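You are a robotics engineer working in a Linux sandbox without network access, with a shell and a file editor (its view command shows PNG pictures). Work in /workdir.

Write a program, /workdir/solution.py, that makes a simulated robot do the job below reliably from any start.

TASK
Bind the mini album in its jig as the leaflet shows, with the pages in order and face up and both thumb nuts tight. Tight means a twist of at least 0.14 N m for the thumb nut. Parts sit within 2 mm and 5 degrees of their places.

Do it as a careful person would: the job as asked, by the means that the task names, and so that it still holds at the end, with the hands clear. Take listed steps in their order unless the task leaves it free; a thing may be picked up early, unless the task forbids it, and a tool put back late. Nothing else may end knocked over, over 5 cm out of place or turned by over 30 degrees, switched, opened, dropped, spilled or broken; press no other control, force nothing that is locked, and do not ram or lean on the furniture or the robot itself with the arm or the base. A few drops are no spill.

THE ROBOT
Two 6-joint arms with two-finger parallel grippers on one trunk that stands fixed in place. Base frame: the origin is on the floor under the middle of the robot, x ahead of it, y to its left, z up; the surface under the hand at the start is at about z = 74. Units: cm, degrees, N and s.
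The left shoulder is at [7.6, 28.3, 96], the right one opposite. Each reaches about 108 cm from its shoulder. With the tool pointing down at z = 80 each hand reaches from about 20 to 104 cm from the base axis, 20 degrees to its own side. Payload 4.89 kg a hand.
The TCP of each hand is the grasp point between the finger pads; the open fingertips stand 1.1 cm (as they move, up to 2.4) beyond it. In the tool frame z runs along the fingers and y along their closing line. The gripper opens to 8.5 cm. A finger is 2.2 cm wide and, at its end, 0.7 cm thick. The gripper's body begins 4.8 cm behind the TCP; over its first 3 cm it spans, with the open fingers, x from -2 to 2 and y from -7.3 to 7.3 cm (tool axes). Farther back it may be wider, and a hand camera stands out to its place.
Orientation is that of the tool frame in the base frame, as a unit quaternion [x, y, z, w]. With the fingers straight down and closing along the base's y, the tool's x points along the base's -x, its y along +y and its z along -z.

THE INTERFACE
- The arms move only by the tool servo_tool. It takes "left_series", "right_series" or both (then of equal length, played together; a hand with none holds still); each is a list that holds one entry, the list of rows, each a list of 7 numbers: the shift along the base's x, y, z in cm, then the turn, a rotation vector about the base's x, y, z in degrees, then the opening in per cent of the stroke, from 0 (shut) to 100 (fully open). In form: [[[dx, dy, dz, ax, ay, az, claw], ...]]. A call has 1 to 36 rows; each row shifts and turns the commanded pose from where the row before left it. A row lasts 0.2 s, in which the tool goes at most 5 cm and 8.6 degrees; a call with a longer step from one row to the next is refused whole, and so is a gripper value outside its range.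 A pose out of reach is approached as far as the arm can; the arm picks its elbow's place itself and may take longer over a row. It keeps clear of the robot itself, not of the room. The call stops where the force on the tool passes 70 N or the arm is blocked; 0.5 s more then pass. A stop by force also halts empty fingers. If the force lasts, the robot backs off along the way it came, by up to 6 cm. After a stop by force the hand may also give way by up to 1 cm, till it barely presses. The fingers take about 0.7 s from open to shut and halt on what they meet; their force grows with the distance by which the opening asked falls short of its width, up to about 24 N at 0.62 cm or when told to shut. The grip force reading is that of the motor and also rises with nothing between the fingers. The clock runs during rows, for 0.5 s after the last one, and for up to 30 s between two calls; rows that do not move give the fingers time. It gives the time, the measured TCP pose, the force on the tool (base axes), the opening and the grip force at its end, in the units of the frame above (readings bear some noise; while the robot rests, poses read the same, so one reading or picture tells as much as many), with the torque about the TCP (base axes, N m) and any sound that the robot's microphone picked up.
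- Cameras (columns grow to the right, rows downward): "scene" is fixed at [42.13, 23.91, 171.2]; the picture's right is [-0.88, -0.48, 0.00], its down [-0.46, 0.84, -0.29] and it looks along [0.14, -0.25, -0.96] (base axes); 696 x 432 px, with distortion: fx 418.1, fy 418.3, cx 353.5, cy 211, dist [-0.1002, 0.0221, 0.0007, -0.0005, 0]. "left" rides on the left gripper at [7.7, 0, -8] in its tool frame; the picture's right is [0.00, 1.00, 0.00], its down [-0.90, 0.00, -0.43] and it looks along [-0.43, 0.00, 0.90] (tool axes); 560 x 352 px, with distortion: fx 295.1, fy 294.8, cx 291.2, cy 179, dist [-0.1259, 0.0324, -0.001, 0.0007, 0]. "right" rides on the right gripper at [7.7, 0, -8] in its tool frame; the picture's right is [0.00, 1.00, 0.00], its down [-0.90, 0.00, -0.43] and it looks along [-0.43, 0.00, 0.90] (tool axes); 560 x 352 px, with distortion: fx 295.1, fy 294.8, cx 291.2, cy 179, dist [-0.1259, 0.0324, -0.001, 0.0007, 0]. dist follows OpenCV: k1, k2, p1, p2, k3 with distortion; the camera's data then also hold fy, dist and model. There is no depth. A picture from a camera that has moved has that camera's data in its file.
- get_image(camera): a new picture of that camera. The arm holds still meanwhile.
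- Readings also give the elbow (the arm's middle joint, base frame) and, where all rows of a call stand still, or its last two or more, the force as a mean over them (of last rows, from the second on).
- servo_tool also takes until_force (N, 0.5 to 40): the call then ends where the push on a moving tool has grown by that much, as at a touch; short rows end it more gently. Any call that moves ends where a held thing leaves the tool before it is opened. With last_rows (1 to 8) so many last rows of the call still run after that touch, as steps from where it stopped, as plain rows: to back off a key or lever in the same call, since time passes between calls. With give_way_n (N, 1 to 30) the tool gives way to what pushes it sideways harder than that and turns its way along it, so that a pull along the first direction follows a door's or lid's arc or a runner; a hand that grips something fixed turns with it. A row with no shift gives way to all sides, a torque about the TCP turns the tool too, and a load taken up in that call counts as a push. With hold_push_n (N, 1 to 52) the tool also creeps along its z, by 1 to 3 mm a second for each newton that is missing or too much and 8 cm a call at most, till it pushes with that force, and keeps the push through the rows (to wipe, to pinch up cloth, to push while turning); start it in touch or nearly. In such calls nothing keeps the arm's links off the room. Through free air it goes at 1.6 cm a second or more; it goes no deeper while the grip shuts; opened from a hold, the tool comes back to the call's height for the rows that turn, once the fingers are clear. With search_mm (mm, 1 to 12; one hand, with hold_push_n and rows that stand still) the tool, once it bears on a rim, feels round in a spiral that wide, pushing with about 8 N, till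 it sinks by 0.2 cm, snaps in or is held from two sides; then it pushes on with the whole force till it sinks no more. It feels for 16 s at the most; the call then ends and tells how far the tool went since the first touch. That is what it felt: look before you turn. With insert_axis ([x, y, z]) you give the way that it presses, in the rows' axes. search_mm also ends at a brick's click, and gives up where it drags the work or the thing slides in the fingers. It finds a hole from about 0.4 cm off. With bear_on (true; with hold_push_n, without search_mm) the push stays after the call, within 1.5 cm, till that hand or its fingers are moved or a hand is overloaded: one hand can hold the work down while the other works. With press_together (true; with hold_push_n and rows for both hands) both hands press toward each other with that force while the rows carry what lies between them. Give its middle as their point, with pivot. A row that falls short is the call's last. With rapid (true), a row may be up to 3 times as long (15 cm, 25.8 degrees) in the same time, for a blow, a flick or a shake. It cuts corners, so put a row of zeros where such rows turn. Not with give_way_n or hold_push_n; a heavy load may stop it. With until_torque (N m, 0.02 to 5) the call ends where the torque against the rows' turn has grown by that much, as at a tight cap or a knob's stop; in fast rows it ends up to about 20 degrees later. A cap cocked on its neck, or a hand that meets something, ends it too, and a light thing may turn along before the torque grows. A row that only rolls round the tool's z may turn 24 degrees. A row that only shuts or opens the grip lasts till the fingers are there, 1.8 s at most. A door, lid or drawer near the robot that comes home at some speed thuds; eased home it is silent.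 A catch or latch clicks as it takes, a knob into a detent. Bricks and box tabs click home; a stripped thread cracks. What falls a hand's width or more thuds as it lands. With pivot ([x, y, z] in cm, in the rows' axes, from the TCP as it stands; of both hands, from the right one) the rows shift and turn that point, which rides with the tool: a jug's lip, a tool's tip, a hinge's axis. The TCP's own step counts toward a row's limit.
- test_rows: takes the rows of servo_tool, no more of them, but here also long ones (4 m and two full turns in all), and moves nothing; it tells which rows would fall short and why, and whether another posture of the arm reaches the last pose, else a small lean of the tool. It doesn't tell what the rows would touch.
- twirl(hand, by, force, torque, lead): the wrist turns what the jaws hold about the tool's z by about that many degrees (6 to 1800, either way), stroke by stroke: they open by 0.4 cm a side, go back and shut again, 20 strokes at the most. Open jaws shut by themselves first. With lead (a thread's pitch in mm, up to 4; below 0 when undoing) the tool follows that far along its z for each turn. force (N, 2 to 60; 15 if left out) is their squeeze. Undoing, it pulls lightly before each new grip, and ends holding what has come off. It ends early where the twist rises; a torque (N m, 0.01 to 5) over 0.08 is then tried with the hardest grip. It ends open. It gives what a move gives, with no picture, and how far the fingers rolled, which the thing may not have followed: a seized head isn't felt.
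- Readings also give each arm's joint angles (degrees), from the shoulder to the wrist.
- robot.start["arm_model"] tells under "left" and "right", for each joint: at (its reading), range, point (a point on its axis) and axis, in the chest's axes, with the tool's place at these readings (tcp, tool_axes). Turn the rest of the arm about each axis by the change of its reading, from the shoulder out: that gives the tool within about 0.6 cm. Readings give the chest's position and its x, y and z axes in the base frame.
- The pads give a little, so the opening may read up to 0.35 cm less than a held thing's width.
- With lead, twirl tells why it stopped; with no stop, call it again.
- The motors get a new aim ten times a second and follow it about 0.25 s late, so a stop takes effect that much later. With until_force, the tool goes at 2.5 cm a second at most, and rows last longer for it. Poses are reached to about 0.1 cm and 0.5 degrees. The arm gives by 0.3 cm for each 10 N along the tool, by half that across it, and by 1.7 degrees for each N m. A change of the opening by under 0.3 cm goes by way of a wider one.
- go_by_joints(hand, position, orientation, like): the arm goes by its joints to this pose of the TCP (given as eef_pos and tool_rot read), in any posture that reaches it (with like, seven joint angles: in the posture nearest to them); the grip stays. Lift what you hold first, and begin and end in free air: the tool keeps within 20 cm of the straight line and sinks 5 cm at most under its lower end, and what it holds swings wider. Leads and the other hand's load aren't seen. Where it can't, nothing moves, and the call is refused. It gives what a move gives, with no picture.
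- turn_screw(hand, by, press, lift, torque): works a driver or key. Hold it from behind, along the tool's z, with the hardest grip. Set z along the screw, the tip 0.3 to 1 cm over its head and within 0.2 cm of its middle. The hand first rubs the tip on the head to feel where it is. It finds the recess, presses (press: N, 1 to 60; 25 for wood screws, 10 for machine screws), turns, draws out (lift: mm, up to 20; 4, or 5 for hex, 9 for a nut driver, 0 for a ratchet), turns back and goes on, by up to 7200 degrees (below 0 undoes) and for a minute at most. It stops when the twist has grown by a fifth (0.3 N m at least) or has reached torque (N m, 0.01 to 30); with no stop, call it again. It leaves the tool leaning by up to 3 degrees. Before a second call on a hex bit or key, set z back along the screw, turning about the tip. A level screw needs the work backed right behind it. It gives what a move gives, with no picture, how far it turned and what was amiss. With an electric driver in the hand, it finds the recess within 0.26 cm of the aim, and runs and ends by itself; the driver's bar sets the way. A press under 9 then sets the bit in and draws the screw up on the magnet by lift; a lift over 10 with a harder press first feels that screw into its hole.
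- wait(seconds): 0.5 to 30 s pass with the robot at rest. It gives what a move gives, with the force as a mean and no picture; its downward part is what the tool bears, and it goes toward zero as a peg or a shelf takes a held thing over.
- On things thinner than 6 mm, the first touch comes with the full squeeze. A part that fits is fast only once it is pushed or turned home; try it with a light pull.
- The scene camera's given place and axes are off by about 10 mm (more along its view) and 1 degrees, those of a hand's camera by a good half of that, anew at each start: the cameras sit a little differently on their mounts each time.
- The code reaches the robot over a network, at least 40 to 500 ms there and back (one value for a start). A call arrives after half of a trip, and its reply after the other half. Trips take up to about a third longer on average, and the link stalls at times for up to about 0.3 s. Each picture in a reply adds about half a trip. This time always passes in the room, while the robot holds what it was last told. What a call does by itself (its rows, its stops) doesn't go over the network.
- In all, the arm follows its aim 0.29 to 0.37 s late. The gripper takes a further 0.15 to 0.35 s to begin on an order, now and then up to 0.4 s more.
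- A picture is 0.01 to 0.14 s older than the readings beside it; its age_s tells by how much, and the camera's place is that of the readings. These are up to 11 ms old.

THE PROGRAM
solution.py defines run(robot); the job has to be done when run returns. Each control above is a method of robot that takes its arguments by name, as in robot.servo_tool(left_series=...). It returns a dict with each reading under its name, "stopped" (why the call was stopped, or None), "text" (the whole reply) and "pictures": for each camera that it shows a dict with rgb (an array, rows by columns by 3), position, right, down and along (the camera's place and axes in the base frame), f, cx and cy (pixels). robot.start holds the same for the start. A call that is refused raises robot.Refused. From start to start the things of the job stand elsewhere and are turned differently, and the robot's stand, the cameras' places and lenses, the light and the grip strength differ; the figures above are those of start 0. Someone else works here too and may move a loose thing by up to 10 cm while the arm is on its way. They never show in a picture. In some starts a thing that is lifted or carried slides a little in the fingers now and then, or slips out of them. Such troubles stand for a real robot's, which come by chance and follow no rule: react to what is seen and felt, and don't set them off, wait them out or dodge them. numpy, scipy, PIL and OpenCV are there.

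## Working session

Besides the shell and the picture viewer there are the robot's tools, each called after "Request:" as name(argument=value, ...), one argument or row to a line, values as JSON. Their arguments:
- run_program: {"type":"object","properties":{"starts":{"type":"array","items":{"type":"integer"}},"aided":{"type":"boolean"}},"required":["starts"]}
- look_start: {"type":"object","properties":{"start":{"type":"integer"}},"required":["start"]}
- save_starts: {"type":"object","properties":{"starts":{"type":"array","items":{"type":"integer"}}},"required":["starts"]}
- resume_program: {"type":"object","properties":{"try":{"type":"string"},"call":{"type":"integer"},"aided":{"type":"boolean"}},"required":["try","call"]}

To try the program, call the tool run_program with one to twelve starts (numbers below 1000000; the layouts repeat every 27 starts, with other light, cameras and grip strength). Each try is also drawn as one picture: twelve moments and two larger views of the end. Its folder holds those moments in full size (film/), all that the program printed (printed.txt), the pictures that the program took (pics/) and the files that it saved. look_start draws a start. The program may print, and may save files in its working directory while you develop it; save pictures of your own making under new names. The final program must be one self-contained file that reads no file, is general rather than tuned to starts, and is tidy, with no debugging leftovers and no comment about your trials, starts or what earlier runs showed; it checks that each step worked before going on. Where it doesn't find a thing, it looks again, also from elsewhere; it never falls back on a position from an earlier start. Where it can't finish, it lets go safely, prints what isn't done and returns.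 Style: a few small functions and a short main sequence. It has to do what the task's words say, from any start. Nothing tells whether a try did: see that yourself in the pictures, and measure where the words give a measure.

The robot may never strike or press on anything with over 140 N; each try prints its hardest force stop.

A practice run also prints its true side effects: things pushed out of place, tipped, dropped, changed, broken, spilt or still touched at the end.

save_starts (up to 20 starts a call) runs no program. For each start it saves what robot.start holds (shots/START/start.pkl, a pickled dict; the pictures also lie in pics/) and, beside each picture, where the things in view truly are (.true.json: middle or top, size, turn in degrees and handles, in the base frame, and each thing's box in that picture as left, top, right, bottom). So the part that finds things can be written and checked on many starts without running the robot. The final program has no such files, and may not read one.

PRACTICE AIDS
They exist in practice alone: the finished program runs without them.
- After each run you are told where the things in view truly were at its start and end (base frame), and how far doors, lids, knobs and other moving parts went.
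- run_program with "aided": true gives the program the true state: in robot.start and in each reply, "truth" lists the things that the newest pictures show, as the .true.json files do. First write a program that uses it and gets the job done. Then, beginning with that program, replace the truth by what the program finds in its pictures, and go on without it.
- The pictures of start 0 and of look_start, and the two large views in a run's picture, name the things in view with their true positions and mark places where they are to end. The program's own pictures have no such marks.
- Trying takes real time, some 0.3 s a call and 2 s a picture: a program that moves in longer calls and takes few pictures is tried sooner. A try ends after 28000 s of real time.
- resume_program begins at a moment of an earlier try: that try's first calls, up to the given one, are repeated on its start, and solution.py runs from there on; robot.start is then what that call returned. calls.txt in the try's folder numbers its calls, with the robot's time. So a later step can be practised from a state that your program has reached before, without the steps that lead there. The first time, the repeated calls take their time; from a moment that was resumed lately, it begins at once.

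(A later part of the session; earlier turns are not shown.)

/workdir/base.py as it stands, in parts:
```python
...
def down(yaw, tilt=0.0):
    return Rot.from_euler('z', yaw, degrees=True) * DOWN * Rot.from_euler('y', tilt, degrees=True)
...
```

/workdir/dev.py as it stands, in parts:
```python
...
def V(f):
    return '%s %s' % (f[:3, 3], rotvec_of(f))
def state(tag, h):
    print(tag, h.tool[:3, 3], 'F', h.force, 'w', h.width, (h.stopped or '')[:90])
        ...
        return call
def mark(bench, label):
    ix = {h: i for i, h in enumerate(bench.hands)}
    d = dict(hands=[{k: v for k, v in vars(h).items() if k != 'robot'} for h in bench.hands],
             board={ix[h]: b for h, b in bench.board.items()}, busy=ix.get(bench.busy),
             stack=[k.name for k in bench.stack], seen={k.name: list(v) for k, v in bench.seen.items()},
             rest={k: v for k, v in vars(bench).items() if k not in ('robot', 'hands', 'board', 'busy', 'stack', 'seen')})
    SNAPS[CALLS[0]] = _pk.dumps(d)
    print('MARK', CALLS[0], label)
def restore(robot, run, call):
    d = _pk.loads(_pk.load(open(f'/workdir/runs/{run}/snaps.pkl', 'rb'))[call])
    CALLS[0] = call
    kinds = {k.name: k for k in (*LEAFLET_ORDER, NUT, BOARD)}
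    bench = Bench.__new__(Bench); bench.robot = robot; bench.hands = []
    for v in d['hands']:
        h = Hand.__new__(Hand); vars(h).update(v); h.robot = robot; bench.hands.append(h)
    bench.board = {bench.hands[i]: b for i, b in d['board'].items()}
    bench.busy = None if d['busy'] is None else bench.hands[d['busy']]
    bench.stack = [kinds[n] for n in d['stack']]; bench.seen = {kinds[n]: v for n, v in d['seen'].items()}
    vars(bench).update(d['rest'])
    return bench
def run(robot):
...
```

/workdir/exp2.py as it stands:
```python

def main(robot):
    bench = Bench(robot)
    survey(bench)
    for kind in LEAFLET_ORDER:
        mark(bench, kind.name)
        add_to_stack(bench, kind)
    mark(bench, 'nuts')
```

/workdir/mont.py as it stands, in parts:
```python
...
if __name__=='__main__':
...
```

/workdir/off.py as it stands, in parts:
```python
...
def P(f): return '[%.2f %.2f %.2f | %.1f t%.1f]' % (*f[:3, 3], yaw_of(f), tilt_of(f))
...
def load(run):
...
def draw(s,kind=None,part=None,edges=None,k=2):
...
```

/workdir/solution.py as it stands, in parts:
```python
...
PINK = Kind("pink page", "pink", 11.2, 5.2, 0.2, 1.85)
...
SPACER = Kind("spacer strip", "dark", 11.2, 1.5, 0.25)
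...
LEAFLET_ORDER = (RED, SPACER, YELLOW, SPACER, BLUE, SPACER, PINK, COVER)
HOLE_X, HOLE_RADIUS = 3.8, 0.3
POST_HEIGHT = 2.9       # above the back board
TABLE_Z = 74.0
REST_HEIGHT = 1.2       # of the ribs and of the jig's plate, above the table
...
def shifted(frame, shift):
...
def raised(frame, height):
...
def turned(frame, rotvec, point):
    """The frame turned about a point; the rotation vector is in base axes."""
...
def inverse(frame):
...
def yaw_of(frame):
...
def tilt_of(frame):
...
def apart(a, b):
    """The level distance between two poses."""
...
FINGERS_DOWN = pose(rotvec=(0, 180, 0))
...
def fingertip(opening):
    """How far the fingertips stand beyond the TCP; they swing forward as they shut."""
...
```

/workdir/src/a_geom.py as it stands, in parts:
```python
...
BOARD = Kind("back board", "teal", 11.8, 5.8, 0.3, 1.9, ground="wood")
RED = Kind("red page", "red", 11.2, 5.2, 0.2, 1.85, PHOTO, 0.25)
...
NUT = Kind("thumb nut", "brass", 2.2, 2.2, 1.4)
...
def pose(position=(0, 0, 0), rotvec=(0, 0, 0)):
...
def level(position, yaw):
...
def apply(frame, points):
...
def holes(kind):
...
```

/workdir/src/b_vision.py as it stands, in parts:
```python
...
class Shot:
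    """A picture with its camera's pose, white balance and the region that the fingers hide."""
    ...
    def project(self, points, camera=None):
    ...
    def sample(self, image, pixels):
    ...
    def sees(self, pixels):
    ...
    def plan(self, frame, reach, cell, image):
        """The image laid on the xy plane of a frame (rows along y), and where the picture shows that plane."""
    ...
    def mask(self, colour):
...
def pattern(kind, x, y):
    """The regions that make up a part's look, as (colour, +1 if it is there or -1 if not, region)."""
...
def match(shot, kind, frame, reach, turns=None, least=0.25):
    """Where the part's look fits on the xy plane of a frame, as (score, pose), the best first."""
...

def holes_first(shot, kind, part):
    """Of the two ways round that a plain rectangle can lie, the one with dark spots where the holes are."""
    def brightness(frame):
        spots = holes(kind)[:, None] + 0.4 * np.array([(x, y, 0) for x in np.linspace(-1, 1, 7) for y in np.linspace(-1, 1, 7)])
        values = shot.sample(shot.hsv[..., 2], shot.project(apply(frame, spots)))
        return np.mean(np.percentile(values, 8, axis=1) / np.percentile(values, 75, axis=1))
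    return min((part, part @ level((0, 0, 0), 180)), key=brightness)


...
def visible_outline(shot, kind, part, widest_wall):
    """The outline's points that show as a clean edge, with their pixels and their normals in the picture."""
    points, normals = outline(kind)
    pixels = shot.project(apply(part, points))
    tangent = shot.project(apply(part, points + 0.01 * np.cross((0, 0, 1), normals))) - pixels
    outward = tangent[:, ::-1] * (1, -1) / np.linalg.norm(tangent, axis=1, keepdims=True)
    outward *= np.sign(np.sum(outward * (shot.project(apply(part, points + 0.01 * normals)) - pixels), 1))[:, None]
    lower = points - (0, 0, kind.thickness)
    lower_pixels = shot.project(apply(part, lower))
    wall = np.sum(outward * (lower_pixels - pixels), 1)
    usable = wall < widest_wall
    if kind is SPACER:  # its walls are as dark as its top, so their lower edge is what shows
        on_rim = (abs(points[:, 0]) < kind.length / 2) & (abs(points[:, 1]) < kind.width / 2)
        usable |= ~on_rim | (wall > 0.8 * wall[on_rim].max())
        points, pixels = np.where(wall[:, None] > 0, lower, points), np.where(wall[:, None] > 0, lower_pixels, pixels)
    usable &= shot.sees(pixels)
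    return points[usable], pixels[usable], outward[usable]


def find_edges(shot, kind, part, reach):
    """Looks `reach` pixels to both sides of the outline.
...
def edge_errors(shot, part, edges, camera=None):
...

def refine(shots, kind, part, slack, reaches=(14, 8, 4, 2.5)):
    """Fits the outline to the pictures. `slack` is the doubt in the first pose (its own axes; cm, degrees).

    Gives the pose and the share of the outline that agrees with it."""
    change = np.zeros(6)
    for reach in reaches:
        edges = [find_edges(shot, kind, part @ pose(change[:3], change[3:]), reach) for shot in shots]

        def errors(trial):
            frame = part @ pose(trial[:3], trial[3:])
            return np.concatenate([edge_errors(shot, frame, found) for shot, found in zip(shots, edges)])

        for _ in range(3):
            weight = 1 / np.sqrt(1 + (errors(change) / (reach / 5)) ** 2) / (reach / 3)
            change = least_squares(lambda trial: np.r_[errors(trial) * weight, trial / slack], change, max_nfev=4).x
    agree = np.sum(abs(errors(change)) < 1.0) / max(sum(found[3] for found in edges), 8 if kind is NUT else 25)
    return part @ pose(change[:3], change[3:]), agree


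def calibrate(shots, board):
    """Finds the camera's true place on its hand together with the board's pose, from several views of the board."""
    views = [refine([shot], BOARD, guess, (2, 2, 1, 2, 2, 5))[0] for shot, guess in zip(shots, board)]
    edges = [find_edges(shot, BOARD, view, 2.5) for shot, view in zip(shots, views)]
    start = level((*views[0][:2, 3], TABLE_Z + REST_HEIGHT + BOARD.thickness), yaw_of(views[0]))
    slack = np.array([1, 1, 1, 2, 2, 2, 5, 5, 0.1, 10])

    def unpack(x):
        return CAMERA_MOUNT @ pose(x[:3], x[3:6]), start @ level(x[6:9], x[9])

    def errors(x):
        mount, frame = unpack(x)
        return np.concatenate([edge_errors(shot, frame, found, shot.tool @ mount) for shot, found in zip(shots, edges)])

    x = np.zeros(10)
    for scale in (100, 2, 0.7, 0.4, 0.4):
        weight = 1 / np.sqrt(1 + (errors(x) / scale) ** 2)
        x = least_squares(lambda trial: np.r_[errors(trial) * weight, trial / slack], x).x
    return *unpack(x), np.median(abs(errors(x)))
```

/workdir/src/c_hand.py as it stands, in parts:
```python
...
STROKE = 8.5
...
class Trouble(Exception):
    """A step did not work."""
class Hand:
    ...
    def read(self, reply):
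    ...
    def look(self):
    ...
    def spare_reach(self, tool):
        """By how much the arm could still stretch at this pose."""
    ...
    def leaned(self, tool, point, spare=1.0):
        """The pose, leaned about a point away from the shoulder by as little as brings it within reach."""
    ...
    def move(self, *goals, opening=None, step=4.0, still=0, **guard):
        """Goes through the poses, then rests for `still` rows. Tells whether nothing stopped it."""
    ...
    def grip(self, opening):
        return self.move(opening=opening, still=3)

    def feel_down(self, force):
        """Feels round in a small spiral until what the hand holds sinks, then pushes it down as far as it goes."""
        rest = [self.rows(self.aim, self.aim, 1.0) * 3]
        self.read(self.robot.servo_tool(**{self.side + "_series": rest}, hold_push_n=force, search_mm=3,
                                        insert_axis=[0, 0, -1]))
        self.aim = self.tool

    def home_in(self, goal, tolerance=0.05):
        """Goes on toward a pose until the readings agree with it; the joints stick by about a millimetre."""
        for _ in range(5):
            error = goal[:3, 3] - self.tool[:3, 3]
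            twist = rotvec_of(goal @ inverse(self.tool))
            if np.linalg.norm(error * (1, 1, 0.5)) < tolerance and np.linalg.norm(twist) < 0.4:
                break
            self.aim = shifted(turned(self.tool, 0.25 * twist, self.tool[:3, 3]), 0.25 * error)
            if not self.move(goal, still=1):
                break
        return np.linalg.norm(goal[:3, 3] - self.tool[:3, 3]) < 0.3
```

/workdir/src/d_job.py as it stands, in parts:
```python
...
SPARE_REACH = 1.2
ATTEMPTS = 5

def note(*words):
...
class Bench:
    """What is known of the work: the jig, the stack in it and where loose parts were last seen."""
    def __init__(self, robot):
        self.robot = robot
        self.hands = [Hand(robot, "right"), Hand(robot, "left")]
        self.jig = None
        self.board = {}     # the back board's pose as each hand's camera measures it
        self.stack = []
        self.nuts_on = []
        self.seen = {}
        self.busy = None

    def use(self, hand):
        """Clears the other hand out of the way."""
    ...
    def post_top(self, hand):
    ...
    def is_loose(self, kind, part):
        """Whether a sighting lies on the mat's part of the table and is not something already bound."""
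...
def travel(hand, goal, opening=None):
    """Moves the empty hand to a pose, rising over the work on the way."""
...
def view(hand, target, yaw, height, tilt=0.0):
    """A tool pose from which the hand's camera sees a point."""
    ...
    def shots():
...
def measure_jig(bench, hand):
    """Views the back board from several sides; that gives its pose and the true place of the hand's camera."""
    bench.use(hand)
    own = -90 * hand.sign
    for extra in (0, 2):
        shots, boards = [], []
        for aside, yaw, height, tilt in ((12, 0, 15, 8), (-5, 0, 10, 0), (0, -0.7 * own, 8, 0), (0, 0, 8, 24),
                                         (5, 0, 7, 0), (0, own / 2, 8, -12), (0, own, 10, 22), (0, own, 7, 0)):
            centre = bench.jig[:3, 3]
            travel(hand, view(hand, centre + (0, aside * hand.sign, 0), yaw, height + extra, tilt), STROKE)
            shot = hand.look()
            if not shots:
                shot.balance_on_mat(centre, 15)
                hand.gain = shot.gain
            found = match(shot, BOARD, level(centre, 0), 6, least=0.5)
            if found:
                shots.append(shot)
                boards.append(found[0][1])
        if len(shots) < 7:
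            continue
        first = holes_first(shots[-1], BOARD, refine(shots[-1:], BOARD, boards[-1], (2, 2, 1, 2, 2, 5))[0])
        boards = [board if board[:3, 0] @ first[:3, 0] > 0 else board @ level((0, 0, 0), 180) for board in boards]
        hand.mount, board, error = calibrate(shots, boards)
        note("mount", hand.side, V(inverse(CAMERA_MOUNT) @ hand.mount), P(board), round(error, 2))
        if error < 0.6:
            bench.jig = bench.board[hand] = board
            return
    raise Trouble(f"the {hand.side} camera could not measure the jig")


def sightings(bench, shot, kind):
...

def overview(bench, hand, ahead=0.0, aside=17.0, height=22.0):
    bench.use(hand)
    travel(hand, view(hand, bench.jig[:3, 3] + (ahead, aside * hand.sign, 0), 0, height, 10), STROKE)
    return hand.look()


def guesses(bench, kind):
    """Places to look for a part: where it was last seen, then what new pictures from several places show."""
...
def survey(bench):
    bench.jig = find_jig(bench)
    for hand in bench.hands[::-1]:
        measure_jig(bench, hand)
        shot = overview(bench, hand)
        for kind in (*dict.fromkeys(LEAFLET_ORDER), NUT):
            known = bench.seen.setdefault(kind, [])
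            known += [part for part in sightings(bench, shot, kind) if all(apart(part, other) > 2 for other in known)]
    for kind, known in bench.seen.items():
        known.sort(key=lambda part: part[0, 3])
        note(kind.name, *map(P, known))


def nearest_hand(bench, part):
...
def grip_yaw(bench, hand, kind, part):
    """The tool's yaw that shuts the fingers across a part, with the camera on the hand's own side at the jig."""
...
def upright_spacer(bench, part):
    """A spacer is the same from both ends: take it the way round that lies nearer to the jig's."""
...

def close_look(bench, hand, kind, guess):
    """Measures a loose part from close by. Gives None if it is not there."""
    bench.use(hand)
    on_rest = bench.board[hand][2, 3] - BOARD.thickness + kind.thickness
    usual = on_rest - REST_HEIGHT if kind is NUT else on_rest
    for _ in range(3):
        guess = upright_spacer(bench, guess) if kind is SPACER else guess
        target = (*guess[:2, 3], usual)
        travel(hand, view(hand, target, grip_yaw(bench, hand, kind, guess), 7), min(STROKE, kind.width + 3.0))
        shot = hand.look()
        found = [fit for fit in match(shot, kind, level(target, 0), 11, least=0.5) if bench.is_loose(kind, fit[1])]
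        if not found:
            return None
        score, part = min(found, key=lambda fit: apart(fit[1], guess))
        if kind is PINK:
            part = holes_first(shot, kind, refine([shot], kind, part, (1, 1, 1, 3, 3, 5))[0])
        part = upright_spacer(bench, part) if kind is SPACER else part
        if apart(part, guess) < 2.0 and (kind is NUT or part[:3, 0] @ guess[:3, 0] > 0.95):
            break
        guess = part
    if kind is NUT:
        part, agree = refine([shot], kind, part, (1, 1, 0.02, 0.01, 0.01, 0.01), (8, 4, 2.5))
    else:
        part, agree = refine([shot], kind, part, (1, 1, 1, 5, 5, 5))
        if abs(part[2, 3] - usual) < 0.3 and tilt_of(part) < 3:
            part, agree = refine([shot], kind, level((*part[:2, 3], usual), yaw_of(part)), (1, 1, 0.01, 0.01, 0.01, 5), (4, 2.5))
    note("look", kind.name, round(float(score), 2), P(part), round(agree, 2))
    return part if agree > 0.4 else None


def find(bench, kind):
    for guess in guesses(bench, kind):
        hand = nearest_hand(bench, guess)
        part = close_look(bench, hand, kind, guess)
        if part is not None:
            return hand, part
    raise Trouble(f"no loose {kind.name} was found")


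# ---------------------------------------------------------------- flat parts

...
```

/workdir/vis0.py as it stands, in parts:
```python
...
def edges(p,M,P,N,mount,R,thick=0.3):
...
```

View /workdir/my/a.png

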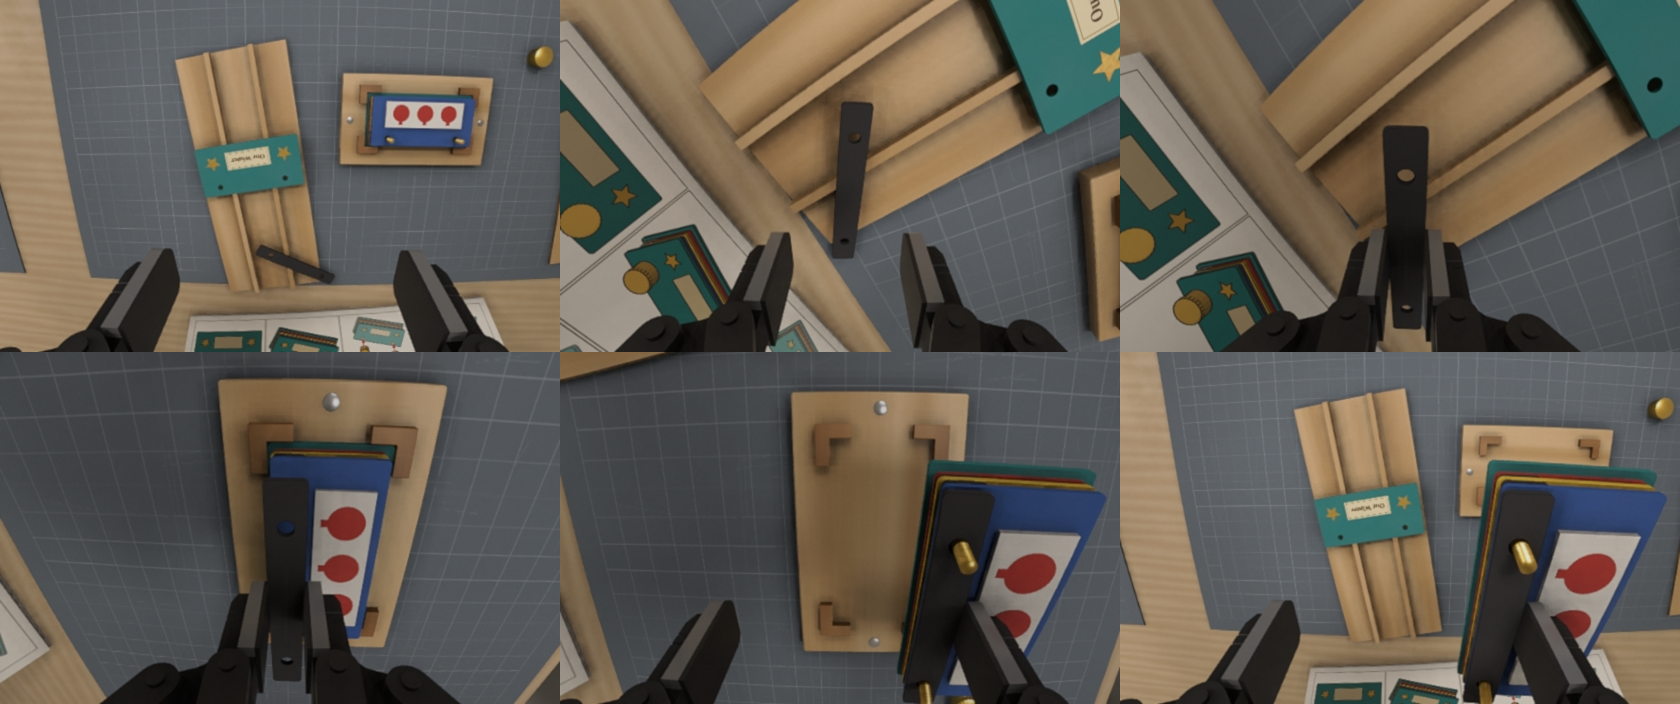

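```bash
cd /workdir && cat > exp3.py <<'E'
import numpy as np, time
def run(robot):
    s='right'; t0=time.time()
    p=np.array(robot.start[s+'_eef_pos']); print(p, robot.start[s+'_width'])
    r = robot.servo_tool(right_series=[[[0,0,81.4-p[2],0,0,0,0]]])
    d=(np.array([66.2,-1.9])-p[:2])/4
    for i in range(4):
        r = robot.servo_tool(right_series=[[[d[0]/2,d[1]/2,0,0,0,-0.9,0]]*2])
        print(r['t'], r[s+'_eef_pos'], r[s+'_width'], r[s+'_grasp_force'], r['stopped'], round(time.time()-t0,1))
        robot.get_image(camera=s)
    for i in range(4):
        for sign in (-1,1):
            r = robot.servo_tool(right_series=[[[sign*d[0]/2,sign*d[1]/2,0,0,0,0,0]]*8+[[0]*7]])
            print(r['t'], r[s+'_eef_pos'], r[s+'_width'], r[s+'_grasp_force'], r['stopped'], round(time.time()-t0,1))
            if r['stopped']: robot.get_image(camera=s); return
    robot.get_image(camera=s)
E
cp exp3.py solution.py; (for i in $(seq 1 30); do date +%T; top -bn1 | sed -n '8,10p' | awk '{print $9,$12}' | tr '\n' ' '; echo; sleep 10; done > /tmp/top.log 2>&1 &)
```

```text
(no output)
```

Request:
resume_program(
  try="011_start0",
  call=48,
)

```text
start 0: the program ran to its end; ended at 105 s after 18 calls; force stops 0; side effects: none; picture: runs/013_start0/film.png
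truly, at the start (base frame, cm): album page middle [54.5, -22.5, 75.4], turned -83.0 degrees; spacer strip middle [75.6, 15.8, 75.3], turned -106.0 degrees; album page middle [68.6, 17.9, 75.4], turned -106.0 degrees; spacer strip middle [71.9, -20.2, 75.3], turned -83.0 degrees; album page middle [52.5, 22.7, 75.4], turned -106.0 degrees; spacer strip middle [77.1, -19.5, 75.3], turned -83.0 degrees; album page middle [60.6, 20.3, 75.3], turned -106.0 degrees; album cover middle [63.4, -21.3, 75.3], turned -83.0 degrees; thumb nut middle [84.6, 25.1, 74.7], turned 131.0 degrees; thumb nut middle [79.4, -4.0, 74.7], turned -101.0 degrees; ribbed rest middle [65.4, -21.0, 74.6], turned -83.0 degrees; album back board middle [66.1, -2.0, 76.8], turned -90.0 degrees; ribbed rest middle [63.3, 19.5, 74.6], turned -106.0 degrees
truly, at the end (base frame, cm): album page middle [66.5, -2.4, 77.5], turned -90.0 degrees; spacer strip middle [75.6, 15.8, 75.3], turned -106.0 degrees; album page middle [68.6, 17.9, 75.4], turned -106.0 degrees; spacer strip middle [71.9, -20.2, 75.3], turned -83.0 degrees; album page middle [52.5, 22.7, 75.4], turned -106.0 degrees; spacer strip middle [77.1, -19.5, 75.3], turned -83.0 degrees; album page middle [60.6, 20.3, 75.3], turned -106.0 degrees; album cover middle [63.4, -21.3, 75.3], turned -83.0 degrees; thumb nut middle [84.6, 25.1, 74.7], turned 131.0 degrees; thumb nut middle [79.4, -4.0, 74.7], turned -101.0 degrees; album back board middle [66.1, -2.0, 76.8], turned -90.0 degrees; ribbed rest middle [65.4, -21.0, 74.6], turned -83.0 degrees; ribbed rest middle [63.3, 19.5, 74.6], turned -106.0 degrees; leaflet middle [100.6, -2.1, 87.1], turned -90.0 degrees
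[ 54.52 -22.27  79.84] 5.17
80.4 [57.42, -17.23, 81.45] 5.17 23.5 None 2.9
81.7 [60.2, -12.21, 81.43] 5.17 24.5 None 5.9
83.1 [63.21, -7.26, 81.38] 5.17 23.5 None 9.6
84.7 [66.1, -2.03, 81.35] 0.02 15.2 stopped in row 2 (right hand): the held thing left the tool; the commanded pose is now the measured one 12.8
87.3 [54.44, -22.45, 81.39] 0.02 15.5 None 16.7
89.7 [66.11, -2.08, 81.26] 0.02 15.7 None 20.2
92.2 [54.4, -22.57, 81.35] 0.02 15.7 None 22.6
94.7 [66.16, -2.01, 81.4] 0.02 15.4 None 25.2
97.2 [54.38, -22.37, 81.48] 0.02 15.8 None 28.6
99.6 [66.1, -2.05, 81.36] 0.02 15.7 None 31.2
102.1 [54.43, -22.55, 81.17] 0.02 16.6 None 33.9
104.6 [66.04, -1.99, 81.53] 0.02 16.0 None 37.7
```

```bash
paste - - < /tmp/top.log | head -12
```

```text
15:54:50	0.0 process_a+ 0.0 kthreadd 0.0 pool_work+ 
15:55:01	5.0 python3.13 0.0 process_a+ 0.0 kthreadd 
15:55:11	0.0 process_a+ 0.0 kthreadd 0.0 pool_work+ 
15:55:21	0.0 process_a+ 0.0 kthreadd 0.0 pool_work+ 
15:55:31	0.0 process_a+ 0.0 kthreadd 0.0 pool_work+ 
15:55:41	0.0 process_a+ 0.0 kthreadd 0.0 pool_work+ 
15:55:52	0.0 process_a+ 0.0 kthreadd 0.0 pool_work+ 
15:56:02	0.0 process_a+ 0.0 kthreadd 0.0 pool_work+ 
15:56:12	0.0 process_a+ 0.0 kthreadd 0.0 pool_work+ 
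15:56:22	0.0 process_a+ 0.0 kthreadd 0.0 pool_work+ 
15:56:32	5.0 python3.13 0.0 process_a+ 0.0 kthreadd 
15:56:43	0.0 process_a+ 0.0 kthreadd 0.0 pool_work+ 
```

```bash
cd /workdir && cat > /tmp/a.py <<'E'
exec(open('off.py').read())
L=load('011_start26'); M=load('011_start0'); N=load('012_start8')
ims=[s.picture['rgb'][...,::-1] for X in (L,M,N) for s in [t for t in X if t.e['who']=='overview'][:2]]
cv2.imwrite('my/a.png',np.vstack([np.hstack(ims[0::2]),np.hstack(ims[1::2])]))
E
python3 /tmp/a.py
```

```text
(no output)
```

View /workdir/my/a.png

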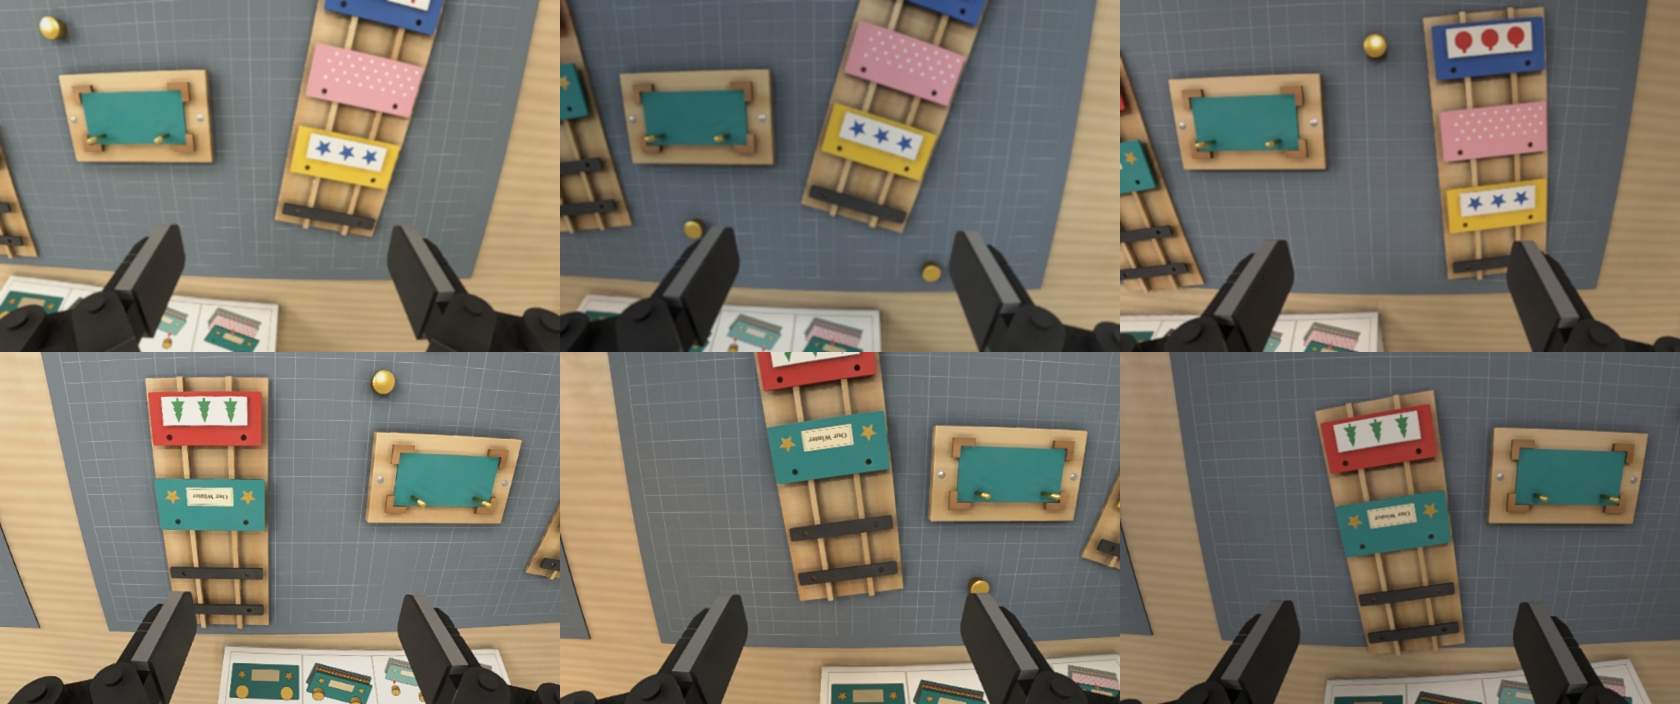

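```bash
cd /workdir && cp -r src src_old1 && python3 - <<'E'
p='src/b_vision.py'; s=open(p).read()
s=s.replace('''def holes_first(''','''def fitness(shot, kind, parts):
    """How well the picture's colours fit the part at each of these poses, from -1 to 1."""
    x, y = np.meshgrid(np.arange(-7, 7, 0.11), np.arange(-4, 4, 0.11))
    parts, scores = np.array(parts), []
    for colour, sign, region in pattern(kind, x, y):
        points = np.random.default_rng(0).choice(np.stack([x, y, 0 * x], -1)[region], 60)
        pixels = shot.project(points @ parts[:, :3, :3].transpose(0, 2, 1) + parts[:, None, :3, 3])
        scores.append(np.mean(sign * (2 * shot.sample(shot.mask(colour), pixels) - 1) * shot.sees(pixels), 1))
    return 0.3 * np.min(scores, 0) + 0.7 * np.mean(scores, 0)


def search(shot, kind, part, slack, seed):
    """Finds a pose that may be far from the first one, by drawing poses ever closer round those that fit best."""
    random = np.random.default_rng(seed)
    mean, spread = np.zeros(6), np.diag(np.square(slack))
    for _ in range(16):
        trials = random.multivariate_normal(mean, spread, 250)
        changes = np.tile(np.eye(4), (len(trials), 1, 1))
        changes[:, :3, :3], changes[:, :3, 3] = Rotation.from_rotvec(trials[:, 3:], True).as_matrix(), trials[:, :3]
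        best = trials[np.argsort(fitness(shot, kind, part @ changes))[-25:]]
        mean, spread = best.mean(0), 0.4 * spread + 0.6 * np.cov(best.T)
    return part @ pose(mean[:3], mean[3:])


def holes_first(''')
s=s.replace('''    usable = wall < widest_wall
''','''    usable = (wall < widest_wall) | (kind is NUT)
''')
s=s.replace('''def refine(shots, kind, part, slack, reaches=(14, 8, 4, 2.5)):
    """Fits the outline to the pictures.''','''def refine(shot, kind, part, slack, reaches=(14, 8, 4, 2.5)):
    """Fits the outline to the picture.''')
s=s.replace('''        edges = [find_edges(shot, kind, part @ pose(change[:3], change[3:]), reach) for shot in shots]

        def errors(trial):
            frame = part @ pose(trial[:3], trial[3:])
            return np.concatenate([edge_errors(shot, frame, found) for shot, found in zip(shots, edges)])
''','''        edges = find_edges(shot, kind, part @ pose(change[:3], change[3:]), reach)

        def errors(trial):
            return edge_errors(shot, part @ pose(trial[:3], trial[3:]), edges)
''')
s=s.replace("max(sum(found[3] for found in edges), 8 if kind is NUT else 25)","max(edges[3], 12 if kind is NUT else 25)")
s=s.replace("refine([shot], BOARD","refine(shot, BOARD")
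s=s.replace('''def calibrate(''','''def measure(shot, kind, part, slack):
    """Like refine, but searches more widely where the outline does not fit at once."""
    best = refine(shot, kind, part, np.minimum(slack, (1, 1, 1, 6, 6, 6)))
    for seed in range(3):
        if best[1] > 0.75:
            break
        found = refine(shot, kind, search(shot, kind, part, slack, seed), np.minimum(slack, (1, 1, 1, 6, 6, 6)), (8, 4, 2.5))
        best = max(best, found, key=lambda fit: fit[1] + fitness(shot, kind, fit[:1])[0])
    return best


def calibrate(''')
open(p,'w').write(s)
E
cat > /tmp/a.py <<'E'
exec(open('off.py').read())
L=load('011_start0'); M=load('007_start0')
ims=[]
for s in [t for t in L if t.e['who'] in('is_seated','close_look')][2:6]+[M[22],M[24]]:
    t=time.time()
    f=match(s,RED,level((66,-2,75.4),0),11,least=0.3)
    t1=time.time()
    p,a=measure(s,RED,f[0][1],(0.8,0.8,1.2,18,10,6))
    print(round(f[0][0],2),P(p),round(a,2),fitness(s,RED,[p]),apply(p,holes(RED)).ravel(),round(t1-t,1),round(time.time()-t1,1))
    ims.append(draw(s,RED,p,k=1))
cv2.imwrite('my/a.png',np.vstack([np.hstack(ims[:3]),np.hstack(ims[3:])]))
E
python3 /tmp/a.py
```

```text
0.58 [66.39 0.24 74.39 | -90.0 t20.6] 0.26 [0.71] [68.12  4.03 75.09 68.12 -3.57 74.98] 0.2 0.7
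0.61 [66.25 -2.03 77.24 | -89.9 t38.4] 0.56 [0.82] [67.69  1.77 78.41 67.71 -5.83 78.38] 0.2 0.6
0.59 [66.26 -2.04 77.24 | -89.8 t38.3] 0.76 [0.87] [67.7   1.77 78.39 67.73 -5.83 78.38] 0.2 0.6
0.61 [66.28 -2.06 77.27 | -89.8 t38.0] 0.63 [0.8] [67.73  1.74 78.4  67.75 -5.86 78.42] 0.2 0.6
0.57 [66.33 -2.01 76.89 | -89.8 t20.3] 0.92 [0.95] [68.05  1.82 77.41 68.08 -5.78 77.66] 0.2 0.2
0.58 [66.31 -2.00 76.73 | -89.9 t20.5] 0.81 [0.95] [68.04  1.81 77.33 68.05 -5.79 77.43] 0.2 0.2
```

```bash
cd /workdir && python3 - <<'E'
p='src/b_vision.py'; s=open(p).read()
a=s.index('def measure('); b=s.index('def calibrate(')
s=s[:a]+'''def measure(shot, kind, part, slack):
    """Like refine, but searches more widely where the outline does not fit at once."""
    near = np.minimum(slack, (1, 1, 1, 6, 6, 6))
    fits = [refine(shot, kind, part, near)]
    while max(agree for _, agree in fits) < 0.7 and len(fits) < 7:
        fits.append(refine(shot, kind, search(shot, kind, part, slack, len(fits)), near, (8, 4, 2.5)))
    return max(fits, key=lambda fit: fit[1] + fitness(shot, kind, fit[:1])[0])


'''+s[b:]
open(p,'w').write(s)

p='src/c_hand.py'; s=open(p).read()
a=s.index('    def feel_down('); b=s.index('    def home_in(')
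s=s[:a]+'''    def work_down(self, goal):
        """Lowers the hand to a pose. Where it catches, it circles under a light push until it slips on."""
        circle = [(np.cos(angle), np.sin(angle), 0) for angle in np.linspace(0, 2 * np.pi, 9)]
        for radius in (0.15, 0.25, 0.15, 0.35, 0.25):
            self.move(goal, step=0.25, until_force=4)
            left = self.tool[2, 3] - goal[2, 3]
            state("work_down %.2f" % left, self)
            if not self.stopped or left < 0.2 or self.is_empty():
                return True
            pushing = raised(goal, left - 0.2)
            self.move(*(shifted(pushing, radius * np.array(way)) for way in circle), pushing)
        return False

    def is_empty(self):
        """Whether the fingers, told to squeeze, have met nothing."""
        return self.width < self.opening + 0.25 and self.opening > 0

'''+s[b:]
s=s.replace('''        return self.move(opening=opening, still=3)''','''        return self.move(opening=opening, still=2)''')
open(p,'w').write(s)

p='src/d_job.py'; s=open(p).read()
s=s.replace("refine(shots[-1:], BOARD","refine(shots[-1], BOARD")
s=s.replace("def overview(bench, hand, ahead=0.0, aside=17.0, height=22.0):","def overview(bench, hand, ahead=0.0, aside=17.0, height=27.0):")
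s=s.replace("0, height, 10), STROKE)\n    return hand.look()","0, height, 3), STROKE)\n    return hand.look()")
s=s.replace("        shot = overview(bench, hand)\n","        shot = overview(bench, hand)\n        bench.overviews.append(shot)\n")
s=s.replace("        self.seen = {}\n","        self.seen = {}\n        self.overviews = []\n")
a=s.index('def close_look(')
s=s[:a]+'''def close_look(bench, hand, kind, guess):
    """Measures a loose part from close by. Gives None if it is not there."""
    bench.use(hand)
    table = bench.board[hand][2, 3] - BOARD.thickness - REST_HEIGHT
    usual = table + kind.thickness + (0 if kind is NUT else REST_HEIGHT)
    for _ in range(3):
        guess = upright_spacer(bench, guess) if kind is SPACER else guess
        target = (*guess[:2, 3], usual)
        travel(hand, view(hand, target, grip_yaw(bench, hand, kind, guess), 7), min(STROKE, kind.width + 3.0))
        shot = hand.look()
        found = [fit for fit in match(shot, kind, level(target, 0), 11, least=0.35) if bench.is_loose(kind, fit[1])]
        if not found:
            return None
        score, part = max(found, key=lambda fit: fit[0] - 0.1 * apart(fit[1], guess))
        if kind is NUT:
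            part, agree = refine(shot, kind, part, (1, 1, 0.02, 0.01, 0.01, 0.01), (8, 4, 2.5))
        else:
            part, agree = measure(shot, kind, part, (0.8, 0.8, 1.4, 20, 10, 6))
        part = holes_first(shot, kind, part) if kind is PINK else upright_spacer(bench, part) if kind is SPACER else part
        if apart(part, guess) < 3.0 and (kind is NUT or part[:3, 0] @ guess[:3, 0] > 0.9):
            break
        guess = part
    if kind is not NUT and abs(part[2, 3] - usual) < 0.3 and tilt_of(part) < 3:
        part, agree = refine(shot, kind, level((*part[:2, 3], usual), yaw_of(part)), (1, 1, 0.01, 0.01, 0.01, 5), (4, 2.5))
    fit = fitness(shot, kind, [part])[0]
    note("look", kind.name, round(float(score), 2), P(part), round(agree, 2), round(float(fit), 2))
    return part if agree > 0.5 and fit > 0.55 else None


def find(bench, kind):
    for guess in guesses(bench, kind):
        hand = nearest_hand(bench, guess)
        part = close_look(bench, hand, kind, guess)
        if part is not None:
            return hand, part
    raise Trouble(f"no loose {kind.name} was found")


def free_spot(bench, hand, radius):
    """The nearest place to the jig where the mat was seen to be bare and the hand can point straight down."""
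    steps = [(ahead, aside) for ahead in range(-20, 13, 2) for aside in range(-16, 17, 2)]
    for step in sorted(steps, key=lambda step: np.hypot(step[0], step[1] - 2 * hand.sign)):
        spot = level((*(bench.jig[:2, 3] + step), TABLE_Z), yaw_of(bench.jig))
        if hand.spare_reach(raised(spot, 10) @ FINGERS_DOWN) < 3:
            continue
        for shot in bench.overviews:
            taken, seen = shot.plan(spot, radius, 0.4, shot.mask("wood") + shot.mask("brass") + shot.mask("teal"))
            if seen.all() and taken.mean() < 0.01:
                return spot
    raise Trouble("there is no free place on the mat")


# ---------------------------------------------------------------- handling parts

DEPTH = 0.4     # of the fingertips below a flat part


def lowest_fingertip(tool, opening):
    corners = [(x, side * (opening / 2 + y), fingertip(opening)) for x in (-1.1, 1.1) for side in (-1, 1) for y in (0, 0.7)]
    return apply(tool, corners)[:, 2].min()


def span_of(kind, part):
    """A part's width as seen from above."""
    return kind.width if kind is NUT else kind.width * np.hypot(*part[:2, 1])


def plan_grip(bench, hand, kind, part):
    """The tool's pose for a flat part, leaned as little as brings both the part and its seat within reach."""
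    seat, span = raised(bench.seat(hand, kind), 4.5), span_of(kind, part)
    flat = raised(level(part[:3, 3], yaw_of(part)), -abs(part[2, 1]) * kind.width / 2)
    straight = level((0, 0, 0), grip_yaw(bench, hand, kind, part) - yaw_of(part)) @ FINGERS_DOWN
    leans = sorted(((roll, pitch) for roll in range(-30, 31, 2) for pitch in range(-20, 21, 2)),
                   key=lambda lean: np.hypot(lean[0] * max(1.0, kind.width / 2.5), lean[1]))
    for roll, pitch in leans:
        grip = pose(rotvec=(roll, pitch, 0)) @ straight
        pads = apply(grip, [(0, side * span / 2, fingertip(span)) for side in (-1, 1)])
        grip = shifted(grip, -pads.mean(0) * (1, 1, 0) - (0, 0, pads[:, 2].mean() + kind.thickness + DEPTH))
        poses = raised(flat @ grip, 2), seat @ grip, seat @ turned(grip, (-roll, 0, 0), (0, 0, 0))
        if min(map(hand.spare_reach, poses)) > SPARE_REACH:
            note("lean", roll, pitch)
            return flat @ grip
    raise Trouble(f"the {kind.name} is out of reach")


def pick(hand, kind, part, tool):
    """Comes down on a part along the fingers, grips it and lifts it clear; gives its pose in the tool's frame."""
    span = span_of(kind, part)
    above = tool @ pose((0, 0, -kind.thickness - DEPTH - 1.0))
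    travel(hand, above, span + 1.3)
    hand.home_in(above, 0.15)
    state("above %s" % (hand.tool[:3, 3] - above[:3, 3]), hand)
    if not hand.move(tool, step=0.5, until_force=3):
        state("touch", hand)
        hand.move(raised(hand.aim, max(0.0, fingertip(span) - fingertip(span + 1.3) - 0.08)))
    hand.grip(span - 0.8)
    state("grip", hand)
    held = inverse(hand.tool) @ part
    hand.move(raised(hand.aim, 1.5), step=1.0)
    if hand.is_empty() or hand.width > span + 0.5:
        raise Trouble(f"the grip on the {kind.name} failed")
    return held


def carry(hand, kind, goal):
    """Takes the held part to a pose above the posts, staying low until it comes near them."""
    start = hand.aim
    share = max(0.0, 1 - (kind.length / 2 + HOLE_X + 2.5) / max(apart(start, goal), 0.1))
    climb = shifted(start, np.r_[share * (goal - start)[:2, 3], max(0.0, goal[2, 3] - start[2, 3])])
    hand.move(hand.leaned(climb, climb[:3, 3]), goal, step=3.0, still=1)
    state("carried", hand)
    if hand.stopped:
        raise Trouble(f"the {kind.name} did not reach the posts: {hand.stopped}")


def in_hand(hand, kind, held):
    """Measures where the held part sits in the tool's frame; the pads keep it midway between them."""
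    if hand.is_empty():
        raise Trouble(f"the {kind.name} has left the fingers")
    squared = turned(held, (0, 0, -((yaw_of(held) + 90) % 180 - 90)), held[:3, 3])
    shot = hand.look()
    slack = (0.5, 0.5, 0.1, 0.01, 0.01, 0.01) if kind is NUT else (0.7, 0.2, 0.5, 8, 10, 1.5)
    part, agree = measure(shot, kind, shot.tool @ shifted(squared, (0, -held[1, 3], 0)), slack)
    note("held", V(inverse(shot.tool @ held) @ part), round(agree, 2), (inverse(shot.tool) @ part)[:3, 3], hand.width)
    if agree < 0.45:
        raise Trouble(f"the {kind.name} sits badly between the fingers")
    return inverse(shot.tool) @ part


def let_go(hand):
    hand.grip(min(STROKE, hand.width + 1.0))
    hand.move(raised(hand.aim, 3.5), step=1.5)


def lay_down(bench, hand, kind):
    """Sets what the hand holds down on the mat and notes where it is."""
    spot = free_spot(bench, hand, kind.length / 2 + 1.8)
    tool = shifted(hand.aim, (*(spot - hand.aim)[:2, 3], 0))
    travel(hand, raised(tool, TABLE_Z + 2.0 - lowest_fingertip(tool, hand.width)))
    hand.move(raised(hand.aim, -2.5), step=0.5, until_force=2.5)
    state("laid", hand)
    let_go(hand)
    bench.seen[kind].insert(0, spot)


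# ---------------------------------------------------------------- pages, spacers and cover

def thread(bench, hand, kind, held):
    """Carries the held part over the posts, lowers it along them and lets go just above its seat."""
    seat = bench.seat(hand, kind)
    entry = raised(seat, bench.post_top(hand) + kind.thickness - seat[2, 3])
    hover = entry @ inverse(held)
    carry(hand, kind, raised(hover, 0.7 + max(0.0, bench.post_top(hand) - lowest_fingertip(hover, kind.width))))
    held = in_hand(hand, kind, held)
    start, seated = raised(entry, 0.3) @ inverse(held), seat @ inverse(held)
    obstacle = seat[2, 3] - kind.thickness + (bench.stack[-1].picture_height if bench.stack else 0)
    gap = max(0.1, obstacle + 0.25 - lowest_fingertip(seated, kind.width + 0.5))
    note("gap", round(gap, 2), round(tilt_of(start), 1), round(hand.spare_reach(start), 1))
    if tilt_of(start) > 25 or hand.spare_reach(start) < 0.3 or gap > min(1.4, entry[2, 3] - seat[2, 3] - 0.3):
        raise Trouble(f"the {kind.name} cannot be threaded in this grip")
    hand.move(start, step=1.0, still=1)
    hand.home_in(start)
    if not hand.work_down(raised(seated, gap)):
        raise Trouble(f"the {kind.name} caught on the posts")
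    let_go(hand)


def on_posts(bench, hand, kind, part):
    """Whether both holes of a part are at the posts."""
    posts = apply(bench.board[hand], holes(BOARD))
    return np.linalg.norm((apply(part, holes(kind)) - posts)[:, :2], axis=1).max() < 0.5


def press_down(bench, hand, kind):
    """Pushes a part that hangs on the posts home, with the shut fingertips midway between them."""
    tips = bench.seat(hand, kind) @ pose((0, kind.hole_y, 0))
    tool = level(tips[:3, 3], yaw_of(tips) + 90) @ FINGERS_DOWN @ pose((0, 0, -fingertip(0)))
    tool = hand.leaned(raised(tool, 4.0), tips[:3, 3] + (0, 0, 4.0))
    travel(hand, tool, 0.0)
    hand.work_down(raised(tool, tips[2, 3] + 0.1 - lowest_fingertip(tool, 0)))
    hand.move(tool, step=1.5)


def look_at_stack(bench, hand, kind):
    """The pose of the part if it is on both posts, or else None."""
    seat = bench.seat(hand, kind)
    travel(hand, view(hand, seat[:3, 3], grip_yaw(bench, hand, kind, seat), 7, 10), min(STROKE, kind.width + 3.0))
    shot = hand.look()
    part, agree = refine(shot, kind, seat, (0.05, 0.05, 0.5, 5, 5, 1), (8, 4, 2.5))
    if agree < 0.65:
        part, agree = measure(shot, kind, raised(seat, 0.8), (0.3, 0.3, 1.0, 15, 6, 2))
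    fit = fitness(shot, kind, [part])[0]
    note("stack", V(inverse(seat) @ part), round(agree, 2), round(float(fit), 2))
    return part if agree > 0.45 and fit > 0.55 and on_posts(bench, hand, kind, part) else None


def settle(bench, hand, kind):
    """Tells whether the part now lies flat on the stack, after pressing it down where it hangs on the posts."""
    for _ in range(3):
        part = look_at_stack(bench, hand, kind)
        if part is None:
            return False
        if apply(part, holes(kind))[:, 2].max() < bench.seat(hand, kind)[2, 3] + 0.38:
            return True
        press_down(bench, hand, kind)
    raise Trouble(f"the {kind.name} does not slide down the posts")


def add_to_stack(bench, kind):
    for _ in range(ATTEMPTS):
        hand, part = find(bench, kind)
        try:
            if not on_posts(bench, hand, kind, part):
                thread(bench, hand, kind, pick(hand, kind, part, plan_grip(bench, hand, kind, part)))
        except Trouble as trouble:
            note("TROUBLE", trouble)
            if hand.is_empty():
                let_go(hand)
            else:
                lay_down(bench, hand, kind)
                continue
        if settle(bench, hand, kind):
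            bench.stack.append(kind)
            return
        bench.seen[kind] = sorted(sightings(bench, overview(bench, hand, 0, 10, 20), kind), key=lambda seen: apart(seen, bench.jig))
    raise Trouble(f"the {kind.name} did not get onto the posts")


# ---------------------------------------------------------------- thumb nuts

NUT_GRIP = 1.0      # of the fingertips below the nut's top


def nut_tool(top, yaw):
    return level(np.add(top, (0, 0, fingertip(NUT.width) - NUT_GRIP)), yaw) @ FINGERS_DOWN
'''
s=s.replace("ATTEMPTS = 5","ATTEMPTS = 8")
open(p,'w').write(s)
s=open('dev.py').read()
s=s.replace("def mark(bench, label):","def mark(bench, label):\n    for o in bench.overviews: o.masks = {}")
s=s.replace("rest={k: v for k, v in vars(bench).items() if k not in ('robot', 'hands', 'board', 'busy', 'stack', 'seen')})","rest={k: v for k, v in vars(bench).items() if k not in ('robot', 'hands', 'board', 'busy', 'stack', 'seen', 'overviews')},\n             over=[(o.picture, o.tool, o.camera, o.gain, o.hidden) for o in bench.overviews])")
s=s.replace("    vars(bench).update(d['rest'])\n","    vars(bench).update(d['rest']); bench.overviews = []\n    for pic, tool, cam, gain, hid in d['over']:\n        o = Shot(pic, cam, gain); o.tool = tool; o.hidden = hid; bench.overviews.append(o)\n")
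open('dev.py','w').write(s)
open('exp2.py','w').write('''
def main(robot):
    bench = Bench(robot)
    survey(bench)
    for kind in LEAFLET_ORDER:
        mark(bench, kind.name)
        add_to_stack(bench, kind)
    mark(bench, 'nuts')
    hand, nut = find(bench, NUT)
    held = pick(hand, NUT, nut, nut_tool(nut[:3, 3], 0))
    post = apply(bench.board[hand], holes(BOARD))[int(hand.sign < 0)] + (0, 0, POST_HEIGHT)
    carry(hand, NUT, nut_tool(post + (0, 0, 2.2), 0))
    bench.held = in_hand(hand, NUT, held); bench.post = post
    mark(bench, 'over post')
''')
E
cat src/*.py dev.py exp2.py > solution.py; python3 -m pyflakes solution.py 2>/dev/null | head
```

```text
(no output)
```

Request:
run_program(
  starts=[26],
)

```text
start 26: the program ran to its end; ended at 193 s after 122 calls; force stops 0; side effects: al strip1 is still touched; picture: runs/014_start26/film.png
truly, at the start (base frame, cm): album page middle [80.1, -22.9, 75.4], turned -91.0 degrees; spacer strip middle [97.7, 24.9, 75.3], turned -101.0 degrees; album page middle [90.5, 26.3, 75.4], turned -101.0 degrees; spacer strip middle [97.6, -23.1, 75.3], turned -91.0 degrees; album page middle [74.0, 29.4, 75.4], turned -101.0 degrees; spacer strip middle [102.9, -23.2, 75.3], turned -91.0 degrees; album page middle [82.3, 27.8, 75.3], turned -101.0 degrees; album cover middle [89.1, -23.0, 75.3], turned -91.0 degrees; thumb nut middle [76.3, -5.3, 74.7], turned -129.0 degrees; thumb nut middle [71.2, -0.6, 74.7], turned -32.0 degrees; ribbed rest middle [85.1, 27.3, 74.6], turned -101.0 degrees; album back board middle [86.1, 3.0, 76.8], turned -90.0 degrees
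truly, at the end (base frame, cm): album page middle [86.1, 3.0, 75.7], turned -90.0 degrees; spacer strip middle [87.9, 3.0, 75.9], turned -90.0 degrees; album page middle [86.2, 3.0, 76.2], turned -90.0 degrees; spacer strip middle [87.7, 2.9, 79.9], turned -91.0 degrees; album page middle [74.0, 29.4, 75.4], turned -101.0 degrees; spacer strip middle [102.9, -23.2, 75.3], turned -91.0 degrees; album page middle [82.3, 27.8, 75.3], turned -101.0 degrees; album cover middle [89.1, -23.0, 75.3], turned -91.0 degrees; thumb nut middle [76.3, -5.3, 74.7], turned -129.0 degrees; thumb nut middle [71.2, -0.6, 74.7], turned -32.0 degrees; album back board middle [86.1, 3.0, 76.8], turned -90.0 degrees; ribbed rest middle [85.1, 27.3, 74.6], turned -101.0 degrees; ribbed rest middle [91.1, -23.1, 74.6], turned -91.0 degrees; leaflet middle [120.9, -2.8, 87.1], turned -93.0 degrees
ce on the tool changed by as much as was asked; the c
work_down -0.06 [87.81  3.03 78.62] F [-0.1 -0.8 -0.5] w 1.47 
stack [-0.01 -0.01  0.22] [ 0.37  1.6  -0.24] 0.71 0.77
MARK 94 yellow page
look yellow page 0.94 [90.49 26.21 75.35 | -100.5 t0.0] 0.98 0.94
lean 0 0
above [-0.05  0.11 -0.05] [90.44 26.32 78.33] F [0.3 0.  0.8] w 6.57 
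grip [90.45 26.31 76.77] F [0.17 0.04 0.23] w 5.19 
carried [86.18  3.06 80.8 ] F [-0.2 -0.4 -0.7] w 5.19 
held [-0.08 -0.07  0.06] [ 0.61 -0.36  0.37] 0.82 [-0.02 -0.    1.35] 5.19
gap 0.69 1.0 2.7
work_down 0.87 [86.15  2.95 79.01] F [0.  1.  1.2] w 5.19 stopped in row 8 (left hand): the force on the tool changed by as much as was asked; the c
work_down 0.12 [86.12  3.06 78.26] F [ 2.2 -1.8  0.7] w 5.19 
stack [-0.06  0.02  0.19] [0.75 0.16 0.04] 0.96 0.94
MARK 111 spacer strip
look spacer strip 0.96 [97.63 -23.12 75.40 | -90.6 t0.0] 0.92 0.97
lean 8 12
above [-0.02  0.11 -0.03] [ 97.04 -23.85  78.63] F [-0.2 -0.6 -0.4] w 2.76 
touch [ 97.24 -23.5   77.16] F [ 0.4  0.5 -0.4] w 2.76 stopped in row 4 (right hand): the force on the tool changed by as much as was asked; the 
grip [ 97.24 -23.52  77.18] F [-0.05 -0.03  0.14] w 1.5 
carried [87.38  2.54 81.69] F [ 0.2  0.5 -0.5] w 1.5 
held [ 0.13 -0.12  0.19] [-3.96  0.04 -1.42] 0.73 [ 0.07 -0.04  1.64] 1.5
gap 1.53 17.1 5.9
TROUBLE the spacer strip cannot be threaded in this grip
Traceback (most recent call last):
  File "solution.py", line 930, in add_to_stack
    thread(bench, hand, kind, pick(hand, kind, part, plan_grip(bench, hand, kind, part)))
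    ~~~~~~^^^^^^^^^^^^^^^^^^^^^^^^^^^^^^^^^^^^^^^^^^^^^^^^^^^^^^^^^^^^^^^^^^^^^^^^^^^^^^^
  File "solution.py", line 876, in thread
    raise Trouble(f"the {kind.name} cannot be threaded in this grip")
<run_path>.Trouble: the spacer strip cannot be threaded in this grip

During handling of the above exception, another exception occurred:

Traceback (most recent call last):
  File "solution.py", line 1012, in run
    try: main(Counted(robot))
         ~~~~^^^^^^^^^^^^^^^^
  File "solution.py", line 1022, in main
    add_to_stack(bench, kind)
    ~~~~~~~~~~~~^^^^^^^^^^^^^
  File "solution.py", line 936, in add_to_stack
    lay_down(bench, hand, kind)
    ~~~~~~~~^^^^^^^^^^^^^^^^^^^
  File "solution.py", line 853, in lay_down
    spot = free_spot(bench, hand, kind.length / 2 + 1.8)
  File "solution.py", line 766, in free_spot
    raise Trouble("there is no free place on the mat")
<run_path>.Trouble: there is no free place on the mat
```

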